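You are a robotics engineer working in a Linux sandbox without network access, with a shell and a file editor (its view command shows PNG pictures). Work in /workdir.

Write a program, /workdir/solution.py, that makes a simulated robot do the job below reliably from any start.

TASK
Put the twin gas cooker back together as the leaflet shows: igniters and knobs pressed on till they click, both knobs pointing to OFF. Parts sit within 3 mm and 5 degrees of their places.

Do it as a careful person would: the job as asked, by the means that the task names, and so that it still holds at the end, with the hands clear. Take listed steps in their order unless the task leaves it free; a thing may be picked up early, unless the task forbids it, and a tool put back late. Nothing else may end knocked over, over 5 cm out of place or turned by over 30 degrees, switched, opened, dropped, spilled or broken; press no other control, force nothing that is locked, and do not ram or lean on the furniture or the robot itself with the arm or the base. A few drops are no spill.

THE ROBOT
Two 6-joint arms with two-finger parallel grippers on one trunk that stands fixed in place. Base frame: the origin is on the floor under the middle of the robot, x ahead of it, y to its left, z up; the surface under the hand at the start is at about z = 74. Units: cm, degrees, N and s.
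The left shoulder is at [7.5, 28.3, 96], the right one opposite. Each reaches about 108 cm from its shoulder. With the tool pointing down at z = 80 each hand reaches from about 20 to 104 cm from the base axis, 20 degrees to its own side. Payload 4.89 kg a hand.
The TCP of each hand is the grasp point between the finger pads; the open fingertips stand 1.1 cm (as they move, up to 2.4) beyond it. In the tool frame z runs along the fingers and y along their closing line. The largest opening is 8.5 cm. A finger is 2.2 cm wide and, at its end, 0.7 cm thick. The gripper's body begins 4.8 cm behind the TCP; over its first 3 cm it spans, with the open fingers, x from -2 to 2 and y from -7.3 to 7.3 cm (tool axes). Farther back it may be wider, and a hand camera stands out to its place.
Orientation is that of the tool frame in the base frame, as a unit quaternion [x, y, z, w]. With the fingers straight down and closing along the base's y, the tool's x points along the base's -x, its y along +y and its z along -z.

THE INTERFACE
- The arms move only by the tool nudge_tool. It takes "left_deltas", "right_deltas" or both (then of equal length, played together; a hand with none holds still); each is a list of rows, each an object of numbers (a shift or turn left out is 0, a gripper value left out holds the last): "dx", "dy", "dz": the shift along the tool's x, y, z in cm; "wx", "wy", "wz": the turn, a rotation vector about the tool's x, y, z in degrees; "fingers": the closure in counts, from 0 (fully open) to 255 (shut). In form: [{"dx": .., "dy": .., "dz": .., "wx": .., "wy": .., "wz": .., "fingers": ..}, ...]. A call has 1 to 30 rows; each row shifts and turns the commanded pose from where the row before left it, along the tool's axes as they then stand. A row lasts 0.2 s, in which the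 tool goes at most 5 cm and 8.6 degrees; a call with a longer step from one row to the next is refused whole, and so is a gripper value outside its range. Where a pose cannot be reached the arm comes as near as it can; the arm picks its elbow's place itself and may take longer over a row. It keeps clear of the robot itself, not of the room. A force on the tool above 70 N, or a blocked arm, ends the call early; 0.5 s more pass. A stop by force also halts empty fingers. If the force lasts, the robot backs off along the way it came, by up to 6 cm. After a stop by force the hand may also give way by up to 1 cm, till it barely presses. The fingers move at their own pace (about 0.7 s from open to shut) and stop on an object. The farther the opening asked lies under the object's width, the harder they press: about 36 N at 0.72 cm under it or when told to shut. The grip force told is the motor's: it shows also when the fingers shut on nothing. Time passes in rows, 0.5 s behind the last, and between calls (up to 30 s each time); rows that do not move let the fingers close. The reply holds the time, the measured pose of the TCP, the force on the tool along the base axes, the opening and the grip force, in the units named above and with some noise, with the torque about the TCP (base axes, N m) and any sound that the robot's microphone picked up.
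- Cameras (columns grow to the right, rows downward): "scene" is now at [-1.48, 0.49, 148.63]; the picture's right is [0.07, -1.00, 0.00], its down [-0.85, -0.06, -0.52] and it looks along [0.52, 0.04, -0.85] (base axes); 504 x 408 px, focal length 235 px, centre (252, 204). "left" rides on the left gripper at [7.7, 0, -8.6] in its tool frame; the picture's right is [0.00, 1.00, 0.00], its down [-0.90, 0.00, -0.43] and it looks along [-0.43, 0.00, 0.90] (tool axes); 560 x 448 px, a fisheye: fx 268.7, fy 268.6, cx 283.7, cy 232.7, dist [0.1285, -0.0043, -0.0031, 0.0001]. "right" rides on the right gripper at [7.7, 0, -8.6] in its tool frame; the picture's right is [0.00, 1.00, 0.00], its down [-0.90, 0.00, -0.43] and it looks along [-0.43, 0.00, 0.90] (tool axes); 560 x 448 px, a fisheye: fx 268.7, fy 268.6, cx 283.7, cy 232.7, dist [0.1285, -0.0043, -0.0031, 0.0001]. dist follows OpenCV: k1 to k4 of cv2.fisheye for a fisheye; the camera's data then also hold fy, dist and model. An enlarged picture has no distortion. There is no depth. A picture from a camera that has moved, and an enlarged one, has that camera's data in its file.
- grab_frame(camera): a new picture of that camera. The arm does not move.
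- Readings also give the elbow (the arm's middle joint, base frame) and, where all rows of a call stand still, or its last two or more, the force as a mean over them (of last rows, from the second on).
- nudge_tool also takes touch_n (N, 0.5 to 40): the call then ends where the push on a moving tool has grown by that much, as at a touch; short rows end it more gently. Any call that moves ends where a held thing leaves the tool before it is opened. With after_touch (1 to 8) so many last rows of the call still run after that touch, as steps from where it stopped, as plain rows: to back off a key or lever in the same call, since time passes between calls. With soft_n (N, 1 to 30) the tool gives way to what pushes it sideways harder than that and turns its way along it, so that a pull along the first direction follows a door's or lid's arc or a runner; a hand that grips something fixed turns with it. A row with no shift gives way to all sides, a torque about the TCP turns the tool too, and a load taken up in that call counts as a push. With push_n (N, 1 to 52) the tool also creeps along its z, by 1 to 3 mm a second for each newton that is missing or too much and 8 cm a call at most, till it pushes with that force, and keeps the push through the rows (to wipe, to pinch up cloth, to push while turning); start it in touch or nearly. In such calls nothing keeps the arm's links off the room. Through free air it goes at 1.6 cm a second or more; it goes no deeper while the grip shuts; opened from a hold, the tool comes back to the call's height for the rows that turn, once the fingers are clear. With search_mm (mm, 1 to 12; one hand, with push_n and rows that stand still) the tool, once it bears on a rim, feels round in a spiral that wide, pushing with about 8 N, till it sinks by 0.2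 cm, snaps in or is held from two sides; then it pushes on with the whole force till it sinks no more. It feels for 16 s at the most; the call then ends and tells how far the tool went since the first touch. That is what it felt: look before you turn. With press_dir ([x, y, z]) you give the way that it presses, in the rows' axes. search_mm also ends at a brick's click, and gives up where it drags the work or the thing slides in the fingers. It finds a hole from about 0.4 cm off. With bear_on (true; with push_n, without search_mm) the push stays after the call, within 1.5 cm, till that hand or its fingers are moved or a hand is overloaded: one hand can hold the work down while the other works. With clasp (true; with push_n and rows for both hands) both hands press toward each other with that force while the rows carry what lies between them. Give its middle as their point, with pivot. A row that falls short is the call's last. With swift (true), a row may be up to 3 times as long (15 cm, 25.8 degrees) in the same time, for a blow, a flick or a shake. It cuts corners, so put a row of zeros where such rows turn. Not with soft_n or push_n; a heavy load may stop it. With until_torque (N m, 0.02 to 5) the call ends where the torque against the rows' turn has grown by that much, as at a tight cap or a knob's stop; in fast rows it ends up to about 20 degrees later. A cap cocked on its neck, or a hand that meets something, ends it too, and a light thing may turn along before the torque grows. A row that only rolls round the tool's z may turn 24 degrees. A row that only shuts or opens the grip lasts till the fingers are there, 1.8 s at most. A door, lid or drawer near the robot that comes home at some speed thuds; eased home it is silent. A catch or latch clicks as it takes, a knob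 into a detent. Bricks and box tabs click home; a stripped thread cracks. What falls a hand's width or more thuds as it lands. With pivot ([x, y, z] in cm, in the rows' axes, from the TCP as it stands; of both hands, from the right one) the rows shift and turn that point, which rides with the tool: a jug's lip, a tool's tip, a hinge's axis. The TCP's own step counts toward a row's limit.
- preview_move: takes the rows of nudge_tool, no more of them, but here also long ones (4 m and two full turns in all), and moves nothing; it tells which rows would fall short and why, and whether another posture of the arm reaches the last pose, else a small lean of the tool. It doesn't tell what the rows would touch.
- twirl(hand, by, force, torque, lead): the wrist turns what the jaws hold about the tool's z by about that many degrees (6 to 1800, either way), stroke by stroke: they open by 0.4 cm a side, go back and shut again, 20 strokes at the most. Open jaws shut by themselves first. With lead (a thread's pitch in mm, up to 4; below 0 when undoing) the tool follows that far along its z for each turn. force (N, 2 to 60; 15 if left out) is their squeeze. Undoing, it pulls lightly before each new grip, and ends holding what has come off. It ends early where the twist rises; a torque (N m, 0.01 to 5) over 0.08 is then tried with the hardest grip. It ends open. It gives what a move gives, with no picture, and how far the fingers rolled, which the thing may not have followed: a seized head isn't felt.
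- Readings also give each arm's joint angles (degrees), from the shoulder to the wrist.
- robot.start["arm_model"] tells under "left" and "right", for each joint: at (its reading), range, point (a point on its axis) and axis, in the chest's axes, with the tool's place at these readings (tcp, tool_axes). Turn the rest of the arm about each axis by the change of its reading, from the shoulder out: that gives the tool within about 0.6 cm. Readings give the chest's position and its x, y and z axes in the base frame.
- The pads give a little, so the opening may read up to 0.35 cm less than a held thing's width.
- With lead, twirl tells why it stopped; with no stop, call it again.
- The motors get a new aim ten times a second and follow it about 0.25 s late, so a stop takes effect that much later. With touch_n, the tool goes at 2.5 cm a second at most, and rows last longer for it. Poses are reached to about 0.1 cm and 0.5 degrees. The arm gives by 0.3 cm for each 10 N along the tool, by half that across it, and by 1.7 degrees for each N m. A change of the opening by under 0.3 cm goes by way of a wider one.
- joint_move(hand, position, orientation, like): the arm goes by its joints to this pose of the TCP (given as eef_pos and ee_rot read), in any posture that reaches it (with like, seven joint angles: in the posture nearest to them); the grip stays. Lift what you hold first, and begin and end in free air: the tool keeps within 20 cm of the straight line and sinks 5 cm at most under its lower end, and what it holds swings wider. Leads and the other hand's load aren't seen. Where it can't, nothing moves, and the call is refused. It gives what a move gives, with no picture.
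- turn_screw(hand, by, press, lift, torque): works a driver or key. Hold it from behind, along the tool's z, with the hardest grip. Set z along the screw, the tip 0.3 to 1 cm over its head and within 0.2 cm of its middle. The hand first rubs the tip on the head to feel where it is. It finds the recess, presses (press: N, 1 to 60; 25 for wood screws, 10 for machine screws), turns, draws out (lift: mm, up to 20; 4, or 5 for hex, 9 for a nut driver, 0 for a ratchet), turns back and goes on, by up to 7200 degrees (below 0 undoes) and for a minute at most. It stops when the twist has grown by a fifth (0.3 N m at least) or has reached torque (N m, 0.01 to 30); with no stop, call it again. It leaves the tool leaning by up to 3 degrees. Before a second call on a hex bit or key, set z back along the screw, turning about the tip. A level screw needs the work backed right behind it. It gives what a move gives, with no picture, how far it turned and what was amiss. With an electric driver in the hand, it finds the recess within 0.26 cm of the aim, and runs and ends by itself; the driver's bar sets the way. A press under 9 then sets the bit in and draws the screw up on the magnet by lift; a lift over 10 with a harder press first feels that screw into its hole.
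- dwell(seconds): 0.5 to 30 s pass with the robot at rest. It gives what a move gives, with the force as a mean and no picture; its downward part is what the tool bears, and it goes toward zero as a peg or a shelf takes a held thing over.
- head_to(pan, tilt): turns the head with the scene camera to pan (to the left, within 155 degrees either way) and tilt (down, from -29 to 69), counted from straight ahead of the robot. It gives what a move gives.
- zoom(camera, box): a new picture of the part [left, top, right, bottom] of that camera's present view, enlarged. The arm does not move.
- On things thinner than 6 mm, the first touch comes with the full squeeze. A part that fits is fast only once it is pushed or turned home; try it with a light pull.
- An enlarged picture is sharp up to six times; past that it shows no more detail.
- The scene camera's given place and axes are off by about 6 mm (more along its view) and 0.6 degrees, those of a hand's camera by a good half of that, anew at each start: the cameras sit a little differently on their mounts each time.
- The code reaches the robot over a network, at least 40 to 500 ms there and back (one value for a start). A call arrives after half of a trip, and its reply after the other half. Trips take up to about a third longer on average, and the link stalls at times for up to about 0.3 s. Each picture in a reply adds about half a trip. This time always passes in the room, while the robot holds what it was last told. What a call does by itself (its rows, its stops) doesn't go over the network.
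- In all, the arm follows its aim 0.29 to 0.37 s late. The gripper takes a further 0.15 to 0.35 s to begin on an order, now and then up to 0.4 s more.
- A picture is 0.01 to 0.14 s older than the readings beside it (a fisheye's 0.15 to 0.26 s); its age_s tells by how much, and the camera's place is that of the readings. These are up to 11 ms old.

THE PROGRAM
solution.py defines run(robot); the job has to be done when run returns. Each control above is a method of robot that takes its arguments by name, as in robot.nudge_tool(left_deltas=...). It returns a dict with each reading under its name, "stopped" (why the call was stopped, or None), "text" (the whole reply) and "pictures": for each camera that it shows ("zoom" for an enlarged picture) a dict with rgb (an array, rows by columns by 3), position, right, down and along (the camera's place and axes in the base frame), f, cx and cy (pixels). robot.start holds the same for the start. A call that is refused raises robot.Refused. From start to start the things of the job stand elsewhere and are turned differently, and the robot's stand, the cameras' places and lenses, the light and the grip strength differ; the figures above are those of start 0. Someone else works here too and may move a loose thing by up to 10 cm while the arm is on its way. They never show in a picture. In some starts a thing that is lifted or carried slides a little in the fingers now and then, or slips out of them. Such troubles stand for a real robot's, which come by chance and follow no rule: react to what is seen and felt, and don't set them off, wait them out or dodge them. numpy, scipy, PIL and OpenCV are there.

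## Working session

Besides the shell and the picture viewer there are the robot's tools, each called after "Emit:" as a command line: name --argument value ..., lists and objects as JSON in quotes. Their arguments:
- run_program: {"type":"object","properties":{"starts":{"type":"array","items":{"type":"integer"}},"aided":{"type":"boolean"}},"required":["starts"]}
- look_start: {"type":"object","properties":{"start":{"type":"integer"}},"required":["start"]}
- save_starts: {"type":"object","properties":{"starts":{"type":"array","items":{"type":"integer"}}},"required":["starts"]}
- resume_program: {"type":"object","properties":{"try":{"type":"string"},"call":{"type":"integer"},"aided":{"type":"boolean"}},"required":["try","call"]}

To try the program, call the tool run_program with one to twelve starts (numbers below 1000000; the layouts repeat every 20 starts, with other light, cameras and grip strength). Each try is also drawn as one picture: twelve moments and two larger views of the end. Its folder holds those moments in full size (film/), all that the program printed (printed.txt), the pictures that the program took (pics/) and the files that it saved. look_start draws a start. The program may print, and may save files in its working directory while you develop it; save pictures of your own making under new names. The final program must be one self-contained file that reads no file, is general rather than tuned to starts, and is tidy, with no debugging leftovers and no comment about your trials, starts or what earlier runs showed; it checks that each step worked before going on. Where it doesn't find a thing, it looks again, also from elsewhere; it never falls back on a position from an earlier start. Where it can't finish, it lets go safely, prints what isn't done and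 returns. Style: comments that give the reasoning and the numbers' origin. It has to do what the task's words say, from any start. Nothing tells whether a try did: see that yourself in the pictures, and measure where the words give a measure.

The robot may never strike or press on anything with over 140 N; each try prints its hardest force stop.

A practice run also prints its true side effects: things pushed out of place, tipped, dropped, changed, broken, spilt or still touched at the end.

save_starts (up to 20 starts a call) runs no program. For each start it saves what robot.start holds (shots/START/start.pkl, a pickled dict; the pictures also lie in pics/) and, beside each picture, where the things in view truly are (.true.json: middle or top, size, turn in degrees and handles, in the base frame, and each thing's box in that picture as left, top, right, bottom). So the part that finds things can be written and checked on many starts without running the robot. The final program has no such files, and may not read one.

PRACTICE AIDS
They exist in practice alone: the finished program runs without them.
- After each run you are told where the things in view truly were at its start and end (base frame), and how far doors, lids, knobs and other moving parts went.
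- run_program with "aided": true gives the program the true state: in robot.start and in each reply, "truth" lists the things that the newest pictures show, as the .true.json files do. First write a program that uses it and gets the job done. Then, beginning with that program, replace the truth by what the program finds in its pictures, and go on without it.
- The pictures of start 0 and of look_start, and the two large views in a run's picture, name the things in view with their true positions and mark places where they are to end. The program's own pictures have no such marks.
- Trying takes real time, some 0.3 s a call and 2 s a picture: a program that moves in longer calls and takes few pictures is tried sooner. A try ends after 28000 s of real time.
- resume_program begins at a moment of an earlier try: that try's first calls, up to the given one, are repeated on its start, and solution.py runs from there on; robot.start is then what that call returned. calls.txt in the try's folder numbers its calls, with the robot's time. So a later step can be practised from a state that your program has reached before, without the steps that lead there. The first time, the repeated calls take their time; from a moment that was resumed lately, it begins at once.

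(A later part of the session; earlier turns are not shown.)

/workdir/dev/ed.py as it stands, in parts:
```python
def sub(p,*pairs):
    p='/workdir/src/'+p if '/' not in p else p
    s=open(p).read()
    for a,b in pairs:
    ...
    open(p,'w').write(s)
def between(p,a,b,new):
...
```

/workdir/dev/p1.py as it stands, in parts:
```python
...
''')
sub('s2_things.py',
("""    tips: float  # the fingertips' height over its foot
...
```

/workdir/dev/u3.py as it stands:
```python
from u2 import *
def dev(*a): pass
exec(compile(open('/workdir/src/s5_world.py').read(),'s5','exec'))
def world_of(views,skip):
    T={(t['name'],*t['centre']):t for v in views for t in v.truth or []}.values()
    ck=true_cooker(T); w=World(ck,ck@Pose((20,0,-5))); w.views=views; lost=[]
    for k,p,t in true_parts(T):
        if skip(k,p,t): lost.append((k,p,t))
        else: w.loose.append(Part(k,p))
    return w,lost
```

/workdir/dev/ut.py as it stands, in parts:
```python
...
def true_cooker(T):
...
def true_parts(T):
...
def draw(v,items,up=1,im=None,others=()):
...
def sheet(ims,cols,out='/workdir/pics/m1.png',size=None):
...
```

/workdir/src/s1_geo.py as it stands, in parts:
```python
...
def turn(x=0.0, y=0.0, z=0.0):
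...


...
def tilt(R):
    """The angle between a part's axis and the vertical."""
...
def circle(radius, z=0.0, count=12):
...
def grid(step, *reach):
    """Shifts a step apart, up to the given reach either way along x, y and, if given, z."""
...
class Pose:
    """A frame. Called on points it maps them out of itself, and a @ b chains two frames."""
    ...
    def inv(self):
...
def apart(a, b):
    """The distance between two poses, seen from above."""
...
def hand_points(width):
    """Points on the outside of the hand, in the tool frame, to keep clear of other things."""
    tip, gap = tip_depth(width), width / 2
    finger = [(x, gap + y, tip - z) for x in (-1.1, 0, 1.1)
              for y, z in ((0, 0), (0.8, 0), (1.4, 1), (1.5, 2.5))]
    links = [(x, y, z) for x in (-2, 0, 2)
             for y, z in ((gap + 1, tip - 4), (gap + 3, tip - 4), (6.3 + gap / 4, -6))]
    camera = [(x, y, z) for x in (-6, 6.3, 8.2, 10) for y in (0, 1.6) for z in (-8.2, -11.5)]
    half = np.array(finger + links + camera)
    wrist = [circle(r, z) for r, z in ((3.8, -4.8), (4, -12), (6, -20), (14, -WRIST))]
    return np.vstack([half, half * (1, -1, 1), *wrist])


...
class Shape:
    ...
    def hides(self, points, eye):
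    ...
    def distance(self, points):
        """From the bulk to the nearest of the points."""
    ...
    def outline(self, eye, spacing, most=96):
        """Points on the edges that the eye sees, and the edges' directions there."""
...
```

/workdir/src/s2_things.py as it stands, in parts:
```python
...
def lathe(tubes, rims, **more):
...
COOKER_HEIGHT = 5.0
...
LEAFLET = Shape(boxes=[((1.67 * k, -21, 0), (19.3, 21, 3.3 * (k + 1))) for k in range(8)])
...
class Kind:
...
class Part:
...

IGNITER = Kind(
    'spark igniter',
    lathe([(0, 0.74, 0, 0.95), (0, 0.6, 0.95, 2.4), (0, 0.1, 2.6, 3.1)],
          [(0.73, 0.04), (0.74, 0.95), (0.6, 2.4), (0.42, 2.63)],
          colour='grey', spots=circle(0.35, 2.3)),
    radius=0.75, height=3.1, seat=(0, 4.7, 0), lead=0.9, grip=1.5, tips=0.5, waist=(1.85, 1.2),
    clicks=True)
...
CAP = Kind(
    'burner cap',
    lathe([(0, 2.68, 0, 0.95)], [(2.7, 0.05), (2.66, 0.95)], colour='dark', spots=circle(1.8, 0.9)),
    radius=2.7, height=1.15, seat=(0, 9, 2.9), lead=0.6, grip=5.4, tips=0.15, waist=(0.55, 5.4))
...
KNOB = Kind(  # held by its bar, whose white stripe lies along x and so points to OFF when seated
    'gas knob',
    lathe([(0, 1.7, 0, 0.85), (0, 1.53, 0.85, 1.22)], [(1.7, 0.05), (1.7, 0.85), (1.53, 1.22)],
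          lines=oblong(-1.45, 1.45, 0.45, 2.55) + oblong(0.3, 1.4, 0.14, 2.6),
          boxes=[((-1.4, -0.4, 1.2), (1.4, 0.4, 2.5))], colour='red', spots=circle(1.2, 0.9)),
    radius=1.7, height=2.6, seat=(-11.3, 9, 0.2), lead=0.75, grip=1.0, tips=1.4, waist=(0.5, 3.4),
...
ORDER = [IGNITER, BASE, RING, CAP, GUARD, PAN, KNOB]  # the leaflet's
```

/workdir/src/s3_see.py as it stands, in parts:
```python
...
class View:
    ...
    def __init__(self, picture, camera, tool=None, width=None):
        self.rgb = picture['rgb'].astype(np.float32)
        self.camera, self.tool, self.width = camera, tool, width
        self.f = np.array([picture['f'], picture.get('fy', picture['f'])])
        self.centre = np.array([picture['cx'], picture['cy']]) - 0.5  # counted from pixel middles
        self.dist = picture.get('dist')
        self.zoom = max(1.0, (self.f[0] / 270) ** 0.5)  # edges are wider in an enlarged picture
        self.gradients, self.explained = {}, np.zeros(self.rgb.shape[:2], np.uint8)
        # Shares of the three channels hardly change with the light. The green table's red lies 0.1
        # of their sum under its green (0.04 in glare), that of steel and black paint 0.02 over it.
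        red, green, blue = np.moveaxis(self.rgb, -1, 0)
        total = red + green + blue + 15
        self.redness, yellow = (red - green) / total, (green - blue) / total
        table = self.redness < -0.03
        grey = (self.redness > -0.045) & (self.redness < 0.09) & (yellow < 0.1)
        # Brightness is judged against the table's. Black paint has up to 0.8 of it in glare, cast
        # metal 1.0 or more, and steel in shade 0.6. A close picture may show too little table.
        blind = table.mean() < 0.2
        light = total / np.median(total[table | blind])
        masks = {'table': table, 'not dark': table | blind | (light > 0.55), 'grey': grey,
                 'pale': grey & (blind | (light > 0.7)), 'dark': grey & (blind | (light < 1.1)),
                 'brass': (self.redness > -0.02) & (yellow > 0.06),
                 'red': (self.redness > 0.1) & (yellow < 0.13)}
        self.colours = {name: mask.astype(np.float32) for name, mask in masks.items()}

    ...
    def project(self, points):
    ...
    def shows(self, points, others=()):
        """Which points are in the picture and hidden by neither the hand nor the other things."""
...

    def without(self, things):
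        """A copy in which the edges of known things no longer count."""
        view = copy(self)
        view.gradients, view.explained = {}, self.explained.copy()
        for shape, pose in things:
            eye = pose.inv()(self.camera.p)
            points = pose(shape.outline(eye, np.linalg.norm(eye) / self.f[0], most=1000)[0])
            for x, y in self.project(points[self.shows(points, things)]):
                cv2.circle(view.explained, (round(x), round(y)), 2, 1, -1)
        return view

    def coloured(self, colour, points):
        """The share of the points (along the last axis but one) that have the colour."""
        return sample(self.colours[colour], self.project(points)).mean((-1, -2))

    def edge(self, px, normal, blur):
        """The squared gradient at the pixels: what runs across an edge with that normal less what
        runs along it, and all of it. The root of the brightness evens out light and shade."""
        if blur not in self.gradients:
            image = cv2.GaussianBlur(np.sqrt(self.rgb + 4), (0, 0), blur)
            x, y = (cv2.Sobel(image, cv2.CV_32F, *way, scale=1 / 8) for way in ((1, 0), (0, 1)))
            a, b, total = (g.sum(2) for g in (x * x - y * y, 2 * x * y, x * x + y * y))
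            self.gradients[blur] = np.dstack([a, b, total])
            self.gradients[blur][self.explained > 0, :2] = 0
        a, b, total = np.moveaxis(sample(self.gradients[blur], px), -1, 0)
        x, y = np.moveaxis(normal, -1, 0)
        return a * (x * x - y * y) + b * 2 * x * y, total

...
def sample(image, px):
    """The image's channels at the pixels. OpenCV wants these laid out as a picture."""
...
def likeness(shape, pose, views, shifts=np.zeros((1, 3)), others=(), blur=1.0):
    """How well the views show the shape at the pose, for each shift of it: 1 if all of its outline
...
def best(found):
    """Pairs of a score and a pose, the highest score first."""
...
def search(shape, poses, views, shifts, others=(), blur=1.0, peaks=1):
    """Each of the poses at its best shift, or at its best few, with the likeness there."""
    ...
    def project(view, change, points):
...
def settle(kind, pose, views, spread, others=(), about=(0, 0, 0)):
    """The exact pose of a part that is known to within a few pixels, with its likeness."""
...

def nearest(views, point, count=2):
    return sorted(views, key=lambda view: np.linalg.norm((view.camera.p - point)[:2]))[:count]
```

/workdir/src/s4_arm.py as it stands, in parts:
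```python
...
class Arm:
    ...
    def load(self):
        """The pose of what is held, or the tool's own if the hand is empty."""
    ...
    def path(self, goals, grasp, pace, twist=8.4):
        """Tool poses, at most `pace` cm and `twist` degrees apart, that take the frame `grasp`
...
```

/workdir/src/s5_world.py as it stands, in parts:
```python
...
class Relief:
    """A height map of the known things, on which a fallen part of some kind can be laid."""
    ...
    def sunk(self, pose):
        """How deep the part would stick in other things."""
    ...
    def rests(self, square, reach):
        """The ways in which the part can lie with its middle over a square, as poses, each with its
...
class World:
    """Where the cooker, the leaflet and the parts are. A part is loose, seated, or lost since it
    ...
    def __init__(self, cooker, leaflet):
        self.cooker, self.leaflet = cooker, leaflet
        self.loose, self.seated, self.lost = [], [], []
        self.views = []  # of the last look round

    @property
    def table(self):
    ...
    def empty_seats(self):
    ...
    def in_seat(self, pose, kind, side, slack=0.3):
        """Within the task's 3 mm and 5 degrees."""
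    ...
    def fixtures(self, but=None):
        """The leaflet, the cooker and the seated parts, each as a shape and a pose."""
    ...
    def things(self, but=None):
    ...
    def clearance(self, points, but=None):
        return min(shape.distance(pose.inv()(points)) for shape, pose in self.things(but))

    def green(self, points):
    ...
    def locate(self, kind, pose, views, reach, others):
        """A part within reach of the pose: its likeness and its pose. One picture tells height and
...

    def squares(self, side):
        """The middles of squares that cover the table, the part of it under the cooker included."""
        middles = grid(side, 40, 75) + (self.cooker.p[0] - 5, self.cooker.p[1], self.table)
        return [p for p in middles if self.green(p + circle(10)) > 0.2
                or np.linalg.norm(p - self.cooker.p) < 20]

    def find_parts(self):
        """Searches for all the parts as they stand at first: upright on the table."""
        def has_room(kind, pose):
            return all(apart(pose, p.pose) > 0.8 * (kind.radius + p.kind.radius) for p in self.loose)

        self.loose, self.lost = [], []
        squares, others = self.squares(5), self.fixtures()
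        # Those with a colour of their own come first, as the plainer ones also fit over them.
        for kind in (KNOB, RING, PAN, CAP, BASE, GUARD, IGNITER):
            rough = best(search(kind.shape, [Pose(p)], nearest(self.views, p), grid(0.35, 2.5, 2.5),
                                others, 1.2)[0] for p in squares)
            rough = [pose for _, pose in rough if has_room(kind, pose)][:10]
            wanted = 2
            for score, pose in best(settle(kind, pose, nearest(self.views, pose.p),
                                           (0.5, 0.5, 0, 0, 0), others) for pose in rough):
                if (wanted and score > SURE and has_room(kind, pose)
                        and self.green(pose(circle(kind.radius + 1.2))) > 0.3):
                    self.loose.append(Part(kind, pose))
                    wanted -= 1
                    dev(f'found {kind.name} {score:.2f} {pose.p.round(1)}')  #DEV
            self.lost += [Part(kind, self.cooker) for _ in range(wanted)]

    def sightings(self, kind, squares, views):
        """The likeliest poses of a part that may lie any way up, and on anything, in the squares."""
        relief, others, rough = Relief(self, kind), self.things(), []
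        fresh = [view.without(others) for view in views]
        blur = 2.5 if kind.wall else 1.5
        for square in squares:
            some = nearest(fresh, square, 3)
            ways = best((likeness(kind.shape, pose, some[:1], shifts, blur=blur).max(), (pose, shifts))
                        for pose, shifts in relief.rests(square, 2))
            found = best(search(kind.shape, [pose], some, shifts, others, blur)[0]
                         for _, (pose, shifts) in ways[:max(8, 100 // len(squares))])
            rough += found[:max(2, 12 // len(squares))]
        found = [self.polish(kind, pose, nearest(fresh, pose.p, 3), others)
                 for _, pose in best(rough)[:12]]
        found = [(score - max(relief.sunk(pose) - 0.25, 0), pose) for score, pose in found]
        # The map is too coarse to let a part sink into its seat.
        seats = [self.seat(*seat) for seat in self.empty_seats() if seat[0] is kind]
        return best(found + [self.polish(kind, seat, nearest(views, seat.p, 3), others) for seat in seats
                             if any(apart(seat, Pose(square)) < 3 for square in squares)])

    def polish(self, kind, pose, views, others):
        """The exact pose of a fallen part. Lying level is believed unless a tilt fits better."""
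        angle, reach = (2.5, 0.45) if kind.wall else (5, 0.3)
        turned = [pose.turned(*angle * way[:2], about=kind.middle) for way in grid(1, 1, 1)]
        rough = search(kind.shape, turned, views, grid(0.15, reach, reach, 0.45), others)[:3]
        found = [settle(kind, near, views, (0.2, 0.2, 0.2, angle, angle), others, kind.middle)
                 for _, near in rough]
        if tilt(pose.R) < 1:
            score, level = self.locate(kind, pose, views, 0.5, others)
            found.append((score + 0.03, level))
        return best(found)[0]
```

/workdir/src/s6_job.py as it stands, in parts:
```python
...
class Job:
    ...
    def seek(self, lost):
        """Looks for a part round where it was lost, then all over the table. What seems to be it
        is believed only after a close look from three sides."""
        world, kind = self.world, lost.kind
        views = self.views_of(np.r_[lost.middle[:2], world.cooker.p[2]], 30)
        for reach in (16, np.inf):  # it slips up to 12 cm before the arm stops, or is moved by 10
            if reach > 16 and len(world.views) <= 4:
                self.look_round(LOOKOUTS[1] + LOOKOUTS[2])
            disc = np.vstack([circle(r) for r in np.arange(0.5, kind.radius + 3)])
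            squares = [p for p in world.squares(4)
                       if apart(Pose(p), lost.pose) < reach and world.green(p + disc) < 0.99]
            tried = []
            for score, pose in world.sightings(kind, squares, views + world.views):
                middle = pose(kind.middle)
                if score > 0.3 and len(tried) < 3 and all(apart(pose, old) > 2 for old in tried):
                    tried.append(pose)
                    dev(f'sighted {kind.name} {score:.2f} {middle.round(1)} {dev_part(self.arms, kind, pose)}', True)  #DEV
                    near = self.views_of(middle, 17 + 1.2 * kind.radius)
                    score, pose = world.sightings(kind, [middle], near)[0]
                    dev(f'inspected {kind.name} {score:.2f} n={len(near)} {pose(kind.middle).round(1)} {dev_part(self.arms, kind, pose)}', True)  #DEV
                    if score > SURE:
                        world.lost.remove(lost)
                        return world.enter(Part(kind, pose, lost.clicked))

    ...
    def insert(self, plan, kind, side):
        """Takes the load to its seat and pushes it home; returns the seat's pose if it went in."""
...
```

View /workdir/pics/m1.png

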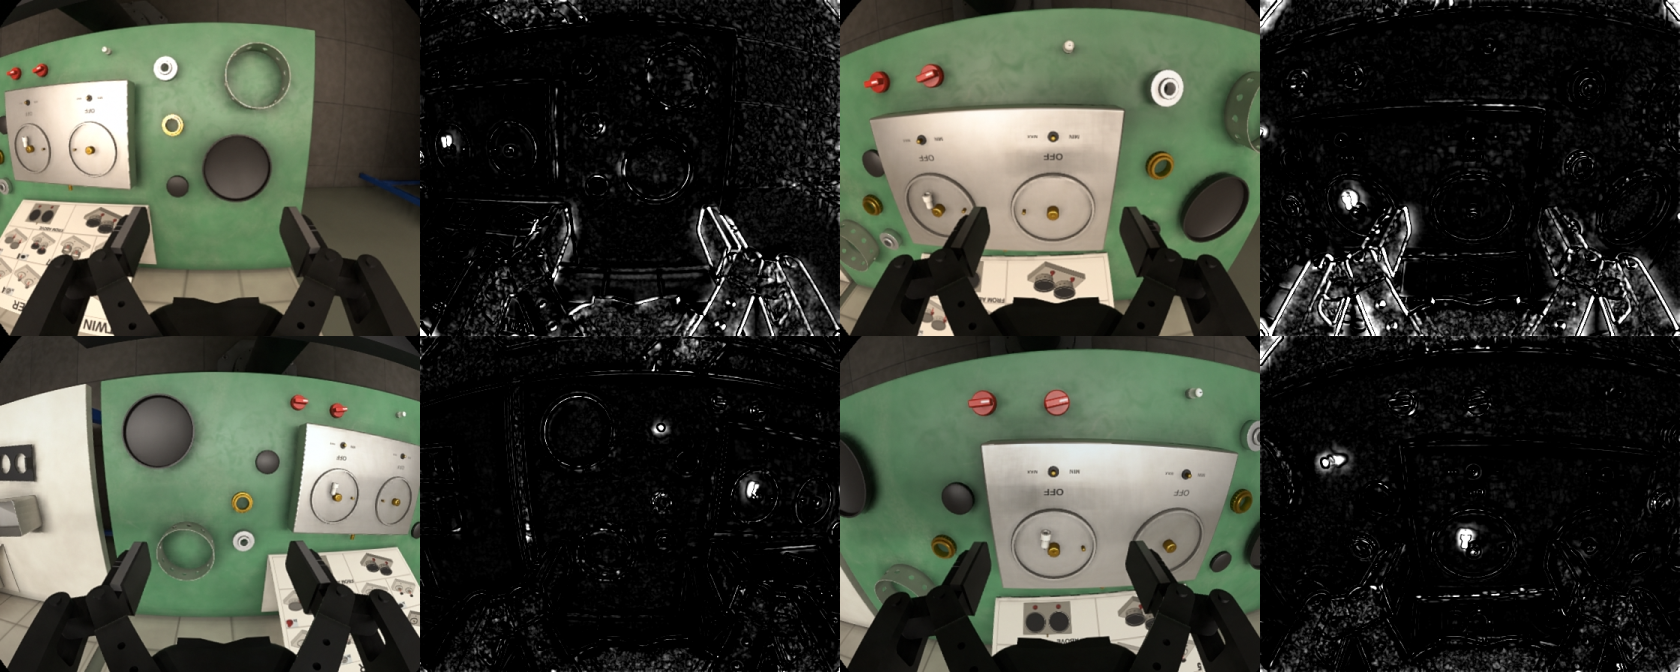

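```bash
cd /workdir/dev; cat > t33.py <<'E'
from u3 import *
ims=[]
for R in sorted(glob.glob('../runs/016_*'))+sorted(glob.glob('../runs/020_*')):
    fs=sorted(glob.glob(R+'/*look_round*.png') or glob.glob(R+'/*survey*.png'))[:4]
    if not fs: print(R,os.listdir(R)[:20]); continue
    vs=[load(f) for f in fs]; w,_=world_of(vs,lambda *a:False)
    P=grid(1,60,100)+(60,0,74); m=np.zeros(len(P)); n=np.zeros(len(P))
    for v in vs:
        s=v.shows(P,w.fixtures()[:2]); m+=s*sample(v.colours['table'],v.project(P))[:,0]; n+=s
    im=np.dstack([255*(n==0)*.3,255*m/np.maximum(n,1),255*(n==0)*.3]).reshape(201,121,3).transpose(1,0,2)[::-1,::-1].astype(np.uint8)
    ims.append(cv2.resize(im,None,fx=2,fy=2,interpolation=cv2.INTER_NEAREST))
    g=P[m>.9]; print(R[-8:],w.cooker.p.round(0),np.percentile(g[:,0],[.5,99.5]),np.percentile(g[:,1],[.5,99.5]))
sheet(ims,4)
E
python3 t33.py
```

```text
../runs/016_start322 ['037_install_ring.png', '012_views_from_.png', '011_views_from_.json', '087_views_from_.json', '086_views_from_.json', '027_approach_.json', '023_approach_.json', '031_approach_.png', '016_views_from_.png', 'log.txt', '027_approach_.png', '059_release_.png', '035_approach_.png', '074_study_grasp_pan.json', '084_release_.json', '016_views_from_.json', '062_study_grasp_guard.json', '058_install_guard.json', '008_views_from_.png', '034_release_.json']
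../runs/016_start323 ['037_install_ring.png', '012_views_from_.png', '084_grip_.png', '011_views_from_.json', '061_views_from_.json', '096_release_.png', '091_install_knob.json', '027_approach_.json', '023_approach_.json', '095_install_knob.json', '031_approach_.png', '016_views_from_.png', 'log.txt', '027_approach_.png', '094_study_grasp_knob.png', '050_install_cap.json', '067_approach_.json', '074_views_from_.json', '035_approach_.png', '090_study_grasp_knob.png']
../runs/016_start324 ['012_views_from_.png', '011_views_from_.json', '087_views_from_.json', '086_views_from_.json', '016_views_from_.png', '064_views_from_.png', 'log.txt', '081_release_.json', '059_release_.png', '083_study_grasp_knob.json', '084_install_knob.json', '037_release_.png', '080_install_knob.png', '083_study_grasp_knob.png', '079_study_grasp_knob.json', '052_study_grasp_guard.png', '074_study_grasp_pan.json', '016_views_from_.json', '020_install_igniter.png', '058_install_guard.json']
../runs/016_start325 ['037_install_ring.png', '096_views_from_.json', '121_views_from_.json', '122_views_from_.json', '012_views_from_.png', '117_views_from_.json', '084_grip_.png', '011_views_from_.json', '060_release_.json', '135_views_from_.json', '027_approach_.json', '023_approach_.json', '031_approach_.png', '016_views_from_.png', 'log.txt', '116_views_from_.json', '027_approach_.png', '052_grip_.json', '109_approach_.json', '070_study_grasp_pan.json']
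../runs/016_start327 ['037_install_ring.png', '055_views_from_.json', '066_views_from_.json', '012_views_from_.png', '011_views_from_.json', '061_views_from_.json', '027_approach_.json', '023_approach_.json', '031_approach_.png', '016_views_from_.png', '064_views_from_.png', 'log.txt', '057_views_from_.json', '027_approach_.png', '035_approach_.png', '016_views_from_.json', '008_views_from_.png', '034_release_.json', '017_views_from_.json', 'calls.txt']
../runs/016_start328 ['055_views_from_.json', '012_views_from_.png', '011_views_from_.json', '027_approach_.json', '023_approach_.json', '016_views_from_.png', 'log.txt', '057_views_from_.json', '027_approach_.png', '016_views_from_.json', '008_views_from_.png', '017_views_from_.json', 'calls.txt', '048_views_from_.json', '015_views_from_.json', '019_approach_.png', '052_views_from_.png', '007_views_from_.png', '039_views_from_.png', '051_views_from_.png']
../runs/016_start329 ['055_views_from_.json', '028_views_from_.json', '012_views_from_.png', '011_views_from_.json', '027_approach_.json', '023_approach_.json', '016_views_from_.png', 'log.txt', '027_approach_.png', '016_views_from_.json', '008_views_from_.png', '017_views_from_.json', 'calls.txt', '048_views_from_.json', '015_views_from_.json', '019_approach_.png', '052_views_from_.png', '007_views_from_.png', '039_views_from_.png', '051_views_from_.png']
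../runs/016_start330 ['037_install_ring.png', '073_approach_.png', '012_views_from_.png', '011_views_from_.json', '060_release_.json', '027_approach_.json', '023_approach_.json', '031_approach_.png', '016_views_from_.png', 'log.txt', '027_approach_.png', '052_grip_.json', '072_release_.png', '070_study_grasp_pan.json', '067_approach_.json', '035_approach_.png', '058_study_grasp_guard.json', '057_grip_.json', '016_views_from_.json', '008_views_from_.png']
../runs/016_start331 ['037_install_ring.png', '073_approach_.png', '055_views_from_.json', '012_views_from_.png', '011_views_from_.json', '057_approach_.png', '078_release_.png', '057_approach_.json', '087_views_from_.json', '061_release_.json', '027_approach_.json', '023_approach_.json', '031_approach_.png', '016_views_from_.png', 'log.txt', '027_approach_.png', '052_grip_.json', '072_release_.png', '084_study_grasp_knob.png', '070_study_grasp_pan.json']
../runs/016_start332 ['046_install_ring.json', '073_approach_.png', '081_study_grasp_pan.png', '041_study_grasp_ring.json', '096_views_from_.json', '080_grip_.json', '082_study_grasp_pan.json', '012_views_from_.png', '011_views_from_.json', '061_views_from_.json', '078_release_.png', '091_install_knob.json', '027_approach_.json', '023_approach_.json', '031_approach_.png', '016_views_from_.png', 'log.txt', '027_approach_.png', '072_release_.png', '050_install_cap.json']
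../runs/016_start333 ['037_install_ring.png', '073_approach_.png', '012_views_from_.png', '011_views_from_.json', '060_release_.json', '027_approach_.json', '023_approach_.json', '031_approach_.png', '016_views_from_.png', 'log.txt', '027_approach_.png', '052_grip_.json', '072_release_.png', '070_study_grasp_pan.json', '067_approach_.json', '035_approach_.png', '058_study_grasp_guard.json', '057_grip_.json', '016_views_from_.json', '008_views_from_.png']
../runs/016_start337 ['037_install_ring.png', '073_approach_.png', '012_views_from_.png', '011_views_from_.json', '060_release_.json', '027_approach_.json', '023_approach_.json', '031_approach_.png', '016_views_from_.png', 'log.txt', '027_approach_.png', '052_grip_.json', '072_release_.png', '070_study_grasp_pan.json', '067_approach_.json', '035_approach_.png', '058_study_grasp_guard.json', '057_grip_.json', '016_views_from_.json', '008_views_from_.png']
start500 [54.  6. 79.] [20. 89.] [-56.  94.]
start501 [53. 11. 79.] [18. 89.] [-51.  71.]
start502 [55.  9. 79.] [20. 89.] [-51.    90.36]
start503 [62.  8. 79.] [36. 99.] [-56.  93.]
```

View /workdir/pics/m1.png

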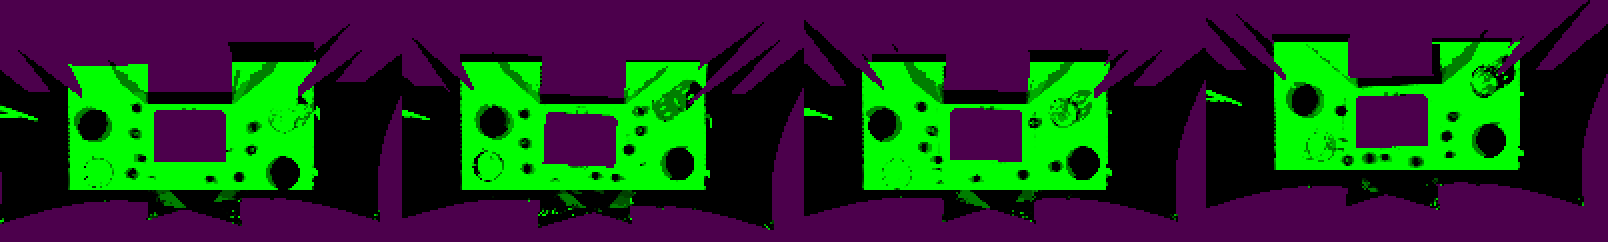

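```bash
cd /workdir; cp -r src dev/src_v2; cat dev/ed.py; cd dev; cat > /tmp/e1.py <<'E'
import sys; sys.path.insert(0,'/workdir/dev')
from ed import *
sub('s1_geo','''    finger = [(x, gap + y, tip - z) for x in (-1.1, 0, 1.1)
              for y, z in ((0, 0), (0.8, 0), (1.4, 1), (1.5, 2.5))]''','''    finger = [(x, gap + y, tip - z) for x in np.linspace(-1.1, 1.1, 5)
              for y, z in ((0, 0), (0.27, 0), (0.53, 0), (0.8, 0), (1.4, 1), (1.5, 2.5))]''')
sub('s2_things','''IGNITER = Kind(
''','''IGNITER = Kind(  # held above its wide foot, or a finger would meet the burner's raised ring
''')
sub('s2_things','[(0.73, 0.04), (0.74, 0.95), (0.6, 2.4), (0.42, 2.63)]','[(0.35, 0), (0.73, 0.04), (0.74, 0.95), (0.6, 2.4), (0.42, 2.63)]')
sub('s2_things','lead=0.9, grip=1.5, tips=0.5, waist=(1.85, 1.2)','lead=0.9, grip=1.3, tips=1.25, waist=(1.85, 1.3)')
sub('s2_things',"""    lathe([(0, 2.68, 0, 0.95)], [(2.7, 0.05), (2.66, 0.95)], colour='dark', spots=circle(1.8, 0.9)),""",
"""    lathe([(2.05, 2.68, 0, 0.95), (0, 2.68, 0.6, 0.95)], [(2.05, 0), (2.7, 0.05), (2.66, 0.95)],
          colour='dark', spots=circle(1.8, 0.9)),""")
between('s3_see','    def without(self, things):','    def coloured(','''    def ground(self, z):
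        """Where each pixel's ray meets the level z."""
        q = (np.dstack(np.meshgrid(*map(np.arange, self.rgb.shape[1::-1]))) - self.centre) / self.f
        if self.dist is not None:
            q = cv2.fisheye.undistortPoints(q, np.eye(3), np.array(self.dist))
        rays = np.dstack([q, np.ones(q.shape[:2])]) @ self.camera.R.T
        return self.camera.p + rays * (z - self.camera.p[2]) / np.minimum(rays[..., 2:], -1e-3)

    def ignoring(self, pixels):
        """A copy in which the edges at these pixels no longer count."""
        view = copy(self)
        view.gradients, view.ignored = {}, self.ignored | pixels
        return view

    def traced(self, things):
        """The pixels along the things' edges."""
        lines = np.zeros(self.rgb.shape[:2], np.uint8)
        for shape, pose in things:
            eye = pose.inv()(self.camera.p)
            points = pose(shape.outline(eye, np.linalg.norm(eye) / self.f[0], most=1000)[0])
            for x, y in self.project(points[self.shows(points, things)]):
                cv2.circle(lines, (round(x), round(y)), round(2 * self.zoom), 1, -1)
        return lines > 0

    def unchanged(self, old, z):
        """The pixels round which nothing has come since an old view from about the same place.
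        Only fine detail is compared, give or take a pixel, since the arms cast soft shadows."""
        new, then = (cv2.GaussianBlur(image, (0, 0), 1.2) - cv2.GaussianBlur(image, (0, 0), 8)
                     for image in (np.log(self.rgb + 12), np.log(old.rgb + 12)))
        px = old.project(self.ground(z))
        change = np.maximum(new - sample(cv2.dilate(then, None), px),
                            sample(cv2.erode(then, None), px) - new).max(-1)
        # The grain stays under 0.03; the faintest part, an igniter on the steel, makes 0.1.
        blobs = cv2.morphologyEx(np.uint8(change > 0.04), cv2.MORPH_OPEN, np.ones((3, 3)))
        return cv2.dilate(blobs * (self.colours['table'] == 0), np.ones((11, 11))) == 0

''')
sub('s3_see',"self.gradients, self.explained = {}, np.zeros(self.rgb.shape[:2], np.uint8)","self.gradients, self.ignored = {}, np.zeros(self.rgb.shape[:2], bool)")
sub('s3_see',"self.gradients[blur][self.explained > 0, :2] = 0","self.gradients[blur][self.ignored, :2] = 0")
between('s3_see','def nearest(views, point','\n\n\n' if False else None,'') if False else None
sub('s3_see','''    return sorted(views, key=lambda view: np.linalg.norm((view.camera.p - point)[:2]))[:count]''',
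'''    """The views from nearest above a point; those in which the fingers hide it come last."""
    return sorted(views, key=lambda view: np.linalg.norm((view.camera.p - point)[:2])
                  - 50 * view.shows(point + circle(2, count=4)).mean())[:count]''')
E
python3 /tmp/e1.py
```

```text
def sub(p,*pairs):
    p='/workdir/src/'+p if '/' not in p else p
    s=open(p).read()
    for a,b in pairs:
        assert s.count(a)==1,(p,a,s.count(a)); s=s.replace(a,b)
    open(p,'w').write(s)
def between(p,a,b,new):
    p='/workdir/src/'+p if '/' not in p else p
    s=open(p).read(); assert s.count(a)==1,(a,s.count(a)); i=s.index(a); j=s.index(b,i+1); open(p,'w').write(s[:i]+new+s[j:])Traceback (most recent call last):
  File "/tmp/e1.py", line 3, in <module>
    sub('s1_geo','''    finger = [(x, gap + y, tip - z) for x in (-1.1, 0, 1.1)
    ~~~^^^^^^^^^^^^^^^^^^^^^^^^^^^^^^^^^^^^^^^^^^^^^^^^^^^^^^^^^^^^^^^^^^^^^^^^
                  for y, z in ((0, 0), (0.8, 0), (1.4, 1), (1.5, 2.5))]''','''    finger = [(x, gap + y, tip - z) for x in np.linspace(-1.1, 1.1, 5)
                  ^^^^^^^^^^^^^^^^^^^^^^^^^^^^^^^^^^^^^^^^^^^^^^^^^^^^^^^^^^^^^^^^^^^^^^^^^^^^^^^^^^^^^^^^^^^^^^^^^^^^^^^^^^^^^^^^^^^^^^^^^^^^^^^^^^
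                  for y, z in ((0, 0), (0.27, 0), (0.53, 0), (0.8, 0), (1.4, 1), (1.5, 2.5))]''')
                  ^^^^^^^^^^^^^^^^^^^^^^^^^^^^^^^^^^^^^^^^^^^^^^^^^^^^^^^^^^^^^^^^^^^^^^^^^^^^^^^
  File "/workdir/dev/ed.py", line 3, in sub
    s=open(p).read()
      ~~~~^^^
FileNotFoundError: [Errno 2] No such file or directory: '/workdir/src/s1_geo'
```

```bash
cd /workdir/dev; cat > ed.py <<'E'
def _p(p): return p if '/' in p else '/workdir/src/'+p+('' if p.endswith('.py') else '.py')
def sub(p,a,b):
    p=_p(p); s=open(p).read(); assert s.count(a)==1,(p,a,s.count(a)); open(p,'w').write(s.replace(a,b))
def between(p,a,b,new):
    p=_p(p); s=open(p).read(); assert s.count(a)==1,(a,s.count(a)); i=s.index(a); j=s.index(b,i+1) if b else len(s); open(p,'w').write(s[:i]+new+s[j:])
E
sed -i '/if False else None/d' /tmp/e1.py; python3 /tmp/e1.py
cat > /tmp/e2.py <<'E'
import sys; sys.path.insert(0,'/workdir/dev')
from ed import *
sub('s5_world',"""        self.views = []  # of the last look round
""","""        self.views, self.first_views = [], []  # of the last look round, and of the first
        self.near, self.far = np.full(2, -np.inf), np.full(2, np.inf)  # the table's corners
""")
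sub('s5_world',"""        return min(shape.distance(pose.inv()(points)) for shape, pose in self.things(but))
""","""        wall = self.far[0] - points[:, 0].max()  # it rises right behind the table
        return min(wall, *(shape.distance(pose.inv()(points)) for shape, pose in self.things(but)))

    def over_table(self, points):
        return np.all((points[..., :2] > self.near) & (points[..., :2] < self.far), -1)

    def measure_table(self):
        \"\"\"The table stands square to the robot, and spans the rows and columns of a centimetre
        grid in which more than stray bits are green.\"\"\"
        points = grid(1, 60, 100) + (*self.cooker.p[:2].round(), self.table)
        shown = [view.shows(points, self.fixtures()) for view in self.views]
        green = [seen * view.coloured('table', points[:, None])
                 for view, seen in zip(self.views, shown)]
        points = points[np.sum(green, 0) > 0.9 * np.sum(shown, 0)]
        for axis in (0, 1):
            lines, counts = np.unique(points[:, axis], return_counts=True)
            self.near[axis], self.far[axis] = lines[counts > 0.2 * counts.max()][[0, -1]] + (-1, 1)
""")
between('s5_world','    def squares(self, side):','    def find_parts(','''    def squares(self, side):
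        """The middles of squares that cover the table."""
        middles = grid(side, 60, 100) + (*self.cooker.p[:2], self.table)
        return middles[self.over_table(middles)]

    def unexplained(self, view):
        """The view without the edges of the known things, the leaflet's print and the room."""
        ground, back = view.ground(self.table), self.leaflet.inv()
        leaflet = LEAFLET.hides(back(ground.reshape(-1, 3)), back(view.camera.p))
        return view.ignoring(view.traced(self.things()) | leaflet.reshape(ground.shape[:2])
                             | ~self.over_table(ground))

    def changes(self):
        """The views of the last look round, with only what has come since the first."""
        return [view.ignoring(view.unchanged(old, self.table + COOKER_HEIGHT / 2))
                for view in self.views for old in self.first_views
                if apart(view.camera, old.camera) < 2]

''')
between('s5_world','    def sightings(self','',"""    def sightings(self, kind, squares, views):
        \"\"\"The likeliest poses of a part that may lie any way up, and on anything, in the
        squares, each with its likeness.\"\"\"
        relief, others, rough = Relief(self, kind), self.things(), []
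        fresh = [self.unexplained(view) for view in views]
        blur = (2.5 if kind.wall else 1.5) * views[0].zoom
        for square in squares:
            some = nearest(fresh, square, 3)
            ways = best((likeness(kind.shape, way[0], some[:1], way[1], blur=blur).max(), way)
                        for way in relief.rests(square, 2))
            found = best(search(kind.shape, [pose], some, shifts, others, blur)[0]
                         for _, (pose, shifts) in ways[:max(8, 100 // len(squares))])
            rough += found[:max(2, 12 // len(squares))]
        found = [self.polish(kind, pose, nearest(fresh, pose.p, 3), others)
                 for _, pose in best(rough)[:12]]
        found = [(score - max(relief.sunk(pose) - 0.25, 0), pose) for score, pose in found]
        # The map is too coarse to let a part sink into its seat.
        seats = [self.seat(*seat) for seat in self.empty_seats() if seat[0] is kind]
        return best(found + [self.polish(kind, seat, nearest(views, seat.p, 3), others) for seat in seats
                             if any(apart(seat, Pose(square)) < 3 for square in squares)])

    def polish(self, kind, pose, views, others):
        \"\"\"The exact pose of a fallen part. Lying level is believed unless a tilt fits better.\"\"\"
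        angle, reach = (2.5, 0.45) if kind.wall else (5, 0.3)
        turned = [pose.turned(*angle * way[:2], about=kind.middle) for way in grid(1, 1, 1)]
        rough = search(kind.shape, turned, views, grid(0.15, reach, reach, 0.45), others,
                       views[0].zoom)[:3]
        found = [settle(kind, near, views, (0.2, 0.2, 0.2, angle, angle), others, kind.middle)
                 for _, near in rough]
        if tilt(pose.R) < 1:
            score, level = self.locate(kind, pose, views, 0.5, others)
            found.append((score + 0.03, level))
        return best(found)[0]


""")
E
python3 /tmp/e2.py
cat > u4.py <<'E'
from u3 import *
import re
def pics(R): return {int(os.path.basename(f)[:3]):f for f in glob.glob('/workdir/runs/%s/[0-9]*.png'%R)}
def make_world(R,upto,kind=None):
    """world from the truth at picture `upto`; the part of `kind` that is most out of place is lost"""
    P=pics(R); T={}
    ks=[k for k in sorted(P) if k<=upto and 'look_round' in P[k]]
    first=[load(P[k]) for k in ks[:4]]
    last=[k for k in ks if k-1 not in ks][-1]
    now=[load(P[k]) for k in range(last,last+4)]
    T={(t['name'],*t['centre']):t for v in now for t in v.truth or []}.values()
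    T0=[t for v in first for t in v.truth]
    ck=true_cooker(T); lf=[t for t in T0 if t['name']=='leaflet'][0]; Rl=turn(z=lf['yaw']+90)
    w=World(ck,Pose(np.array([*lf['centre'][:2],74])-Rl@(9.7,0,0),Rl)); w.views=first; w.measure_table(); w.first_views=first; w.views=now; lost=[]
    for k,p,t in true_parts(T):
        seat=[s for s in (1,-1) if w.in_seat(p,k,s) or (k is KNOB and apart(p,w.seat(k,s))<.3)]
        moved=min(np.linalg.norm(np.subtract(t['centre'],u['centre'])) for u in T0 if u['name']==t['name'])
        if seat and t['tilt']<3: w.seated.append((k,seat[0]))
        elif k is kind and moved>.5: lost.append((k,p,t))
        else: w.loose.append(Part(k,p))
    return w,lost
def inspections(R):
    out=[]; cur=[]
    for l in open('/workdir/runs/%s/log.txt'%R):
        if l.startswith('sighted'): cur=[]; mid=np.array(re.search(r'\[(.*?)\]',l).group(1).split(),float)
        elif l.strip().startswith('pic '): cur.append(int(l.split()[1][:3]))
        elif l.startswith('inspected'):
            kind=[k for k in ORDER if k.name in l][0]
            if cur: out.append((kind,mid,list(cur),l.strip()))
    return out
def terr(kind,pose,T):
    ts=[t for t in T if t['name']==kind.name]
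    if not ts: return 'none'
    c=pose(kind.middle); t=min(ts,key=lambda t:np.linalg.norm(t['centre']-c))
    return 'err %s tilt %.0f/%d'%((c-t['centre']).round(2),tilt(pose.R),t['tilt'])
E
cat > t34.py <<'E'
from u4 import *
for R in sys.argv[1:]:
    P=pics(R); seen=[]
    for kind,mid,ks,l in inspections(R):
        if any(k is kind and np.linalg.norm(m-mid)<1.5 for k,m in seen): continue
        seen.append((kind,mid))
        w,lost=make_world(R,ks[0],kind); vs=[load(P[k]) for k in ks]; T=[t for v in vs for t in v.truth or []]
        zs=[v for v in vs if v.dist is None]; ps=[v for v in vs if v.dist is not None]
        if not zs: continue
        # anything of that kind right there counts as lost
        w.loose=[p for p in w.loose if not (p.kind is kind and apart(p.pose,Pose(mid))<2)]
        w.seated=[s for s in w.seated if not (s[0] is kind and apart(w.seat(*s),Pose(mid))<2)]
        print(R[-3:],ks[0],kind.name,mid,end=' ')
        for views in (ps,zs) if not kind.wall else (ps,):
            t=time.time(); s,p=w.sightings(kind,[mid],views)[0]
            print('| %.2f %s %.0fs'%(s,terr(kind,p,T),time.time()-t),end=' ')
        print(flush=True)
E
(python3 t34.py 020_start500 020_start501 > /tmp/a.txt 2>&1 &) ; python3 t34.py 020_start502 020_start503; sleep 45; cat /tmp/a.txt
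```

```text
502 45 burner base [53.5 -2.  80.7] | 0.73 err [-0.03 -0.06 -0.04] tilt 17/19 10s | 0.85 err [-0.03 -0.03 -0.  ] tilt 19/19 10s 
502 73 flame ring [55.  -7.3 80.4] | 0.69 err [-0.03 -0.03 -0.06] tilt 11/12 9s | 0.83 err [-0.03 -0.02 -0.02] tilt 12/12 12s 
502 87 flame ring [55.   0.3 81.5] | 0.91 err [-0.03 -0.01  0.05] tilt 0/0 13s | 0.98 err [-0.03  0.01  0.05] tilt 0/0 14s 
502 105 burner cap [70.2 -2.4 80. ] | 0.12 err [16.89 -0.67 -0.3 ] tilt 15/49 6s | 0.11 err [16.57 -0.27  1.64] tilt 84/49 4s 
502 117 burner cap [64.6  3.8 76.5] | 0.27 err [12.9   4.73  0.44] tilt 65/49 8s | 0.16 err [14.16  7.02 -4.23] tilt 64/49 11s 
502 132 burner cap [68.  15.1 79.8] | 0.24 err [14.66 17.5  -1.48] tilt 69/49 5s | 0.45 err [14.87 16.78 -2.06] tilt 69/49 7s 
502 144 burner cap [68.3 19.1 80.4] | 0.15 err [  1.86 -22.76   6.28] tilt 21/0 7s | 0.15 err [  0.16 -22.22   5.75] tilt 54/0 7s 
502 156 burner cap [74.9 35.2 91.3] | 0.12 err [ 8.19 -7.68 17.37] tilt 36/0 8s | 0.12 err [ 7.99 -7.69 17.59] tilt 84/0 8s 
502 162 burner cap [68.3 20.6 79.8] | 0.14 err [  0.43 -21.46   4.78] tilt 66/0 6s | 0.36 err [  0.42 -20.22   4.57] tilt 69/0 5s 
503 35 burner base [54.  -2.4 80.3] | 0.77 err [0.03 0.   0.  ] tilt 10/8 7s | 0.89 err [-0.02 -0.01  0.06] tilt 7/8 7s 
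503 69 burner cap [62.1 25.5 79.4] | 0.83 err [ 0.06 -0.01 -0.22] tilt 0/9 8s | 0.92 err [0.   0.02 0.02] tilt 9/9 9s 
500 27 spark igniter [52.5 -2.  80.3] | 0.62 err [ 0.08  0.05 -0.15] tilt 0/0 10s | 0.72 err [ 0.05  0.04 -0.04] tilt 1/0 12s 
500 45 spark igniter [54.4  1.2 80.7] | 0.64 err [ 0.01  0.07 -0.15] tilt 0/0 10s | 0.73 err [-0.    0.06 -0.15] tilt 0/0 9s 
500 79 flame ring [56.6 39.9 75. ] | 0.97 err [ 0.01 -0.05  0.05] tilt 0/0 7s | 1.00 err [-0.   -0.04  0.05] tilt 0/0 10s 
500 97 burner cap [51.9 -4.8 81.3] | 0.59 err [ 0.04 -0.02 -0.03] tilt 50/49 7s | 0.77 err [ 0.02 -0.01 -0.  ] tilt 50/49 8s 
500 111 burner cap [ 62.  -21.3  74.7] | 0.98 err [ 0.09  0.04 -0.03] tilt 0/180 5s | 0.97 err [0.03 0.05 0.15] tilt 0/180 9s 
501 27 spark igniter [52.7 16.2 80.6] | 0.23 err [ 2.32 16.22  1.15] tilt 175/96 11s | 0.19 err [ 1.83 15.43  0.46] tilt 63/96 10s 
501 33 spark igniter [50.3 14.8 79.7] | 0.22 err [-2.35 15.29  1.03] tilt 108/96 7s | 0.20 err [ 1.72 15.21  0.37] tilt 65/96 11s 
501 39 spark igniter [47.5 -1.8 79.7] | 0.22 err [-2.69 -4.04  1.92] tilt 14/96 7s | 0.20 err [-1.33 -0.75 -0.09] tilt 92/96 9s 
501 97 spark igniter [49.7  0.9 80.2] | 0.43 err [-0.08  0.12 -0.09] tilt 102/96 10s | 0.55 err [-0.11 -0.02 -0.04] tilt 98/96 8s 
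501 103 spark igniter [59.4 -0.1 79.9] | 0.25 err [ 7.63 -3.46  0.59] tilt 73/96 5s | 0.21 err [ 7.73 -3.18  0.69] tilt 73/96 12s 
501 122 spark igniter [73.4 -0.  91.5] | 0.03 err [20.2  -3.6   5.75] tilt 0/96 5s | 0.03 err [20.2  -3.6   5.75] tilt 0/96 6s 
501 139 spark igniter [20.4 14.3 75.8] | 0.03 err [-13.   -11.6    0.05] tilt 0/0 7s | 0.03 err [-13.   -11.6    0.05] tilt 0/0 6s 
501 145 spark igniter [17.4  8.5 74.3] | 0.03 err [-16.   -17.4    0.05] tilt 0/0 4s | 0.03 err [-16.   -17.4    0.05] tilt 0/0 5s 
```

```bash
cd /workdir/dev; cat > t35.py <<'E'
from u4 import *
R='020_start502'; P=pics(R); kind=CAP; mid=np.array([68,15.1,79.8]); ks=[k for k,m,ks_,l in inspections(R) for k in ks_ if np.linalg.norm(m-mid)<.1]
w,lost=make_world(R,ks[0],kind); vs=[load(P[k]) for k in ks]; zs=[v for v in vs if v.dist is None]
print(w.leaflet.p,w.near,w.far,[t for t in w.first_views[0].truth if t['name']=='leaflet'])
s,p=w.sightings(kind,[mid],zs)[0]
ims=[]
for v in zs+w.changes():
    u=w.unexplained(v); im=draw(v,[(kind.shape,p)],others=w.things()); im[u.ignored]=im[u.ignored]*.5+(0,0,60); ims.append(im)
sheet(ims,3,size=480)
E
python3 t35.py
```

```text
[68.2 10.  74. ] [ 25. -52.] [90. 71.] []
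```

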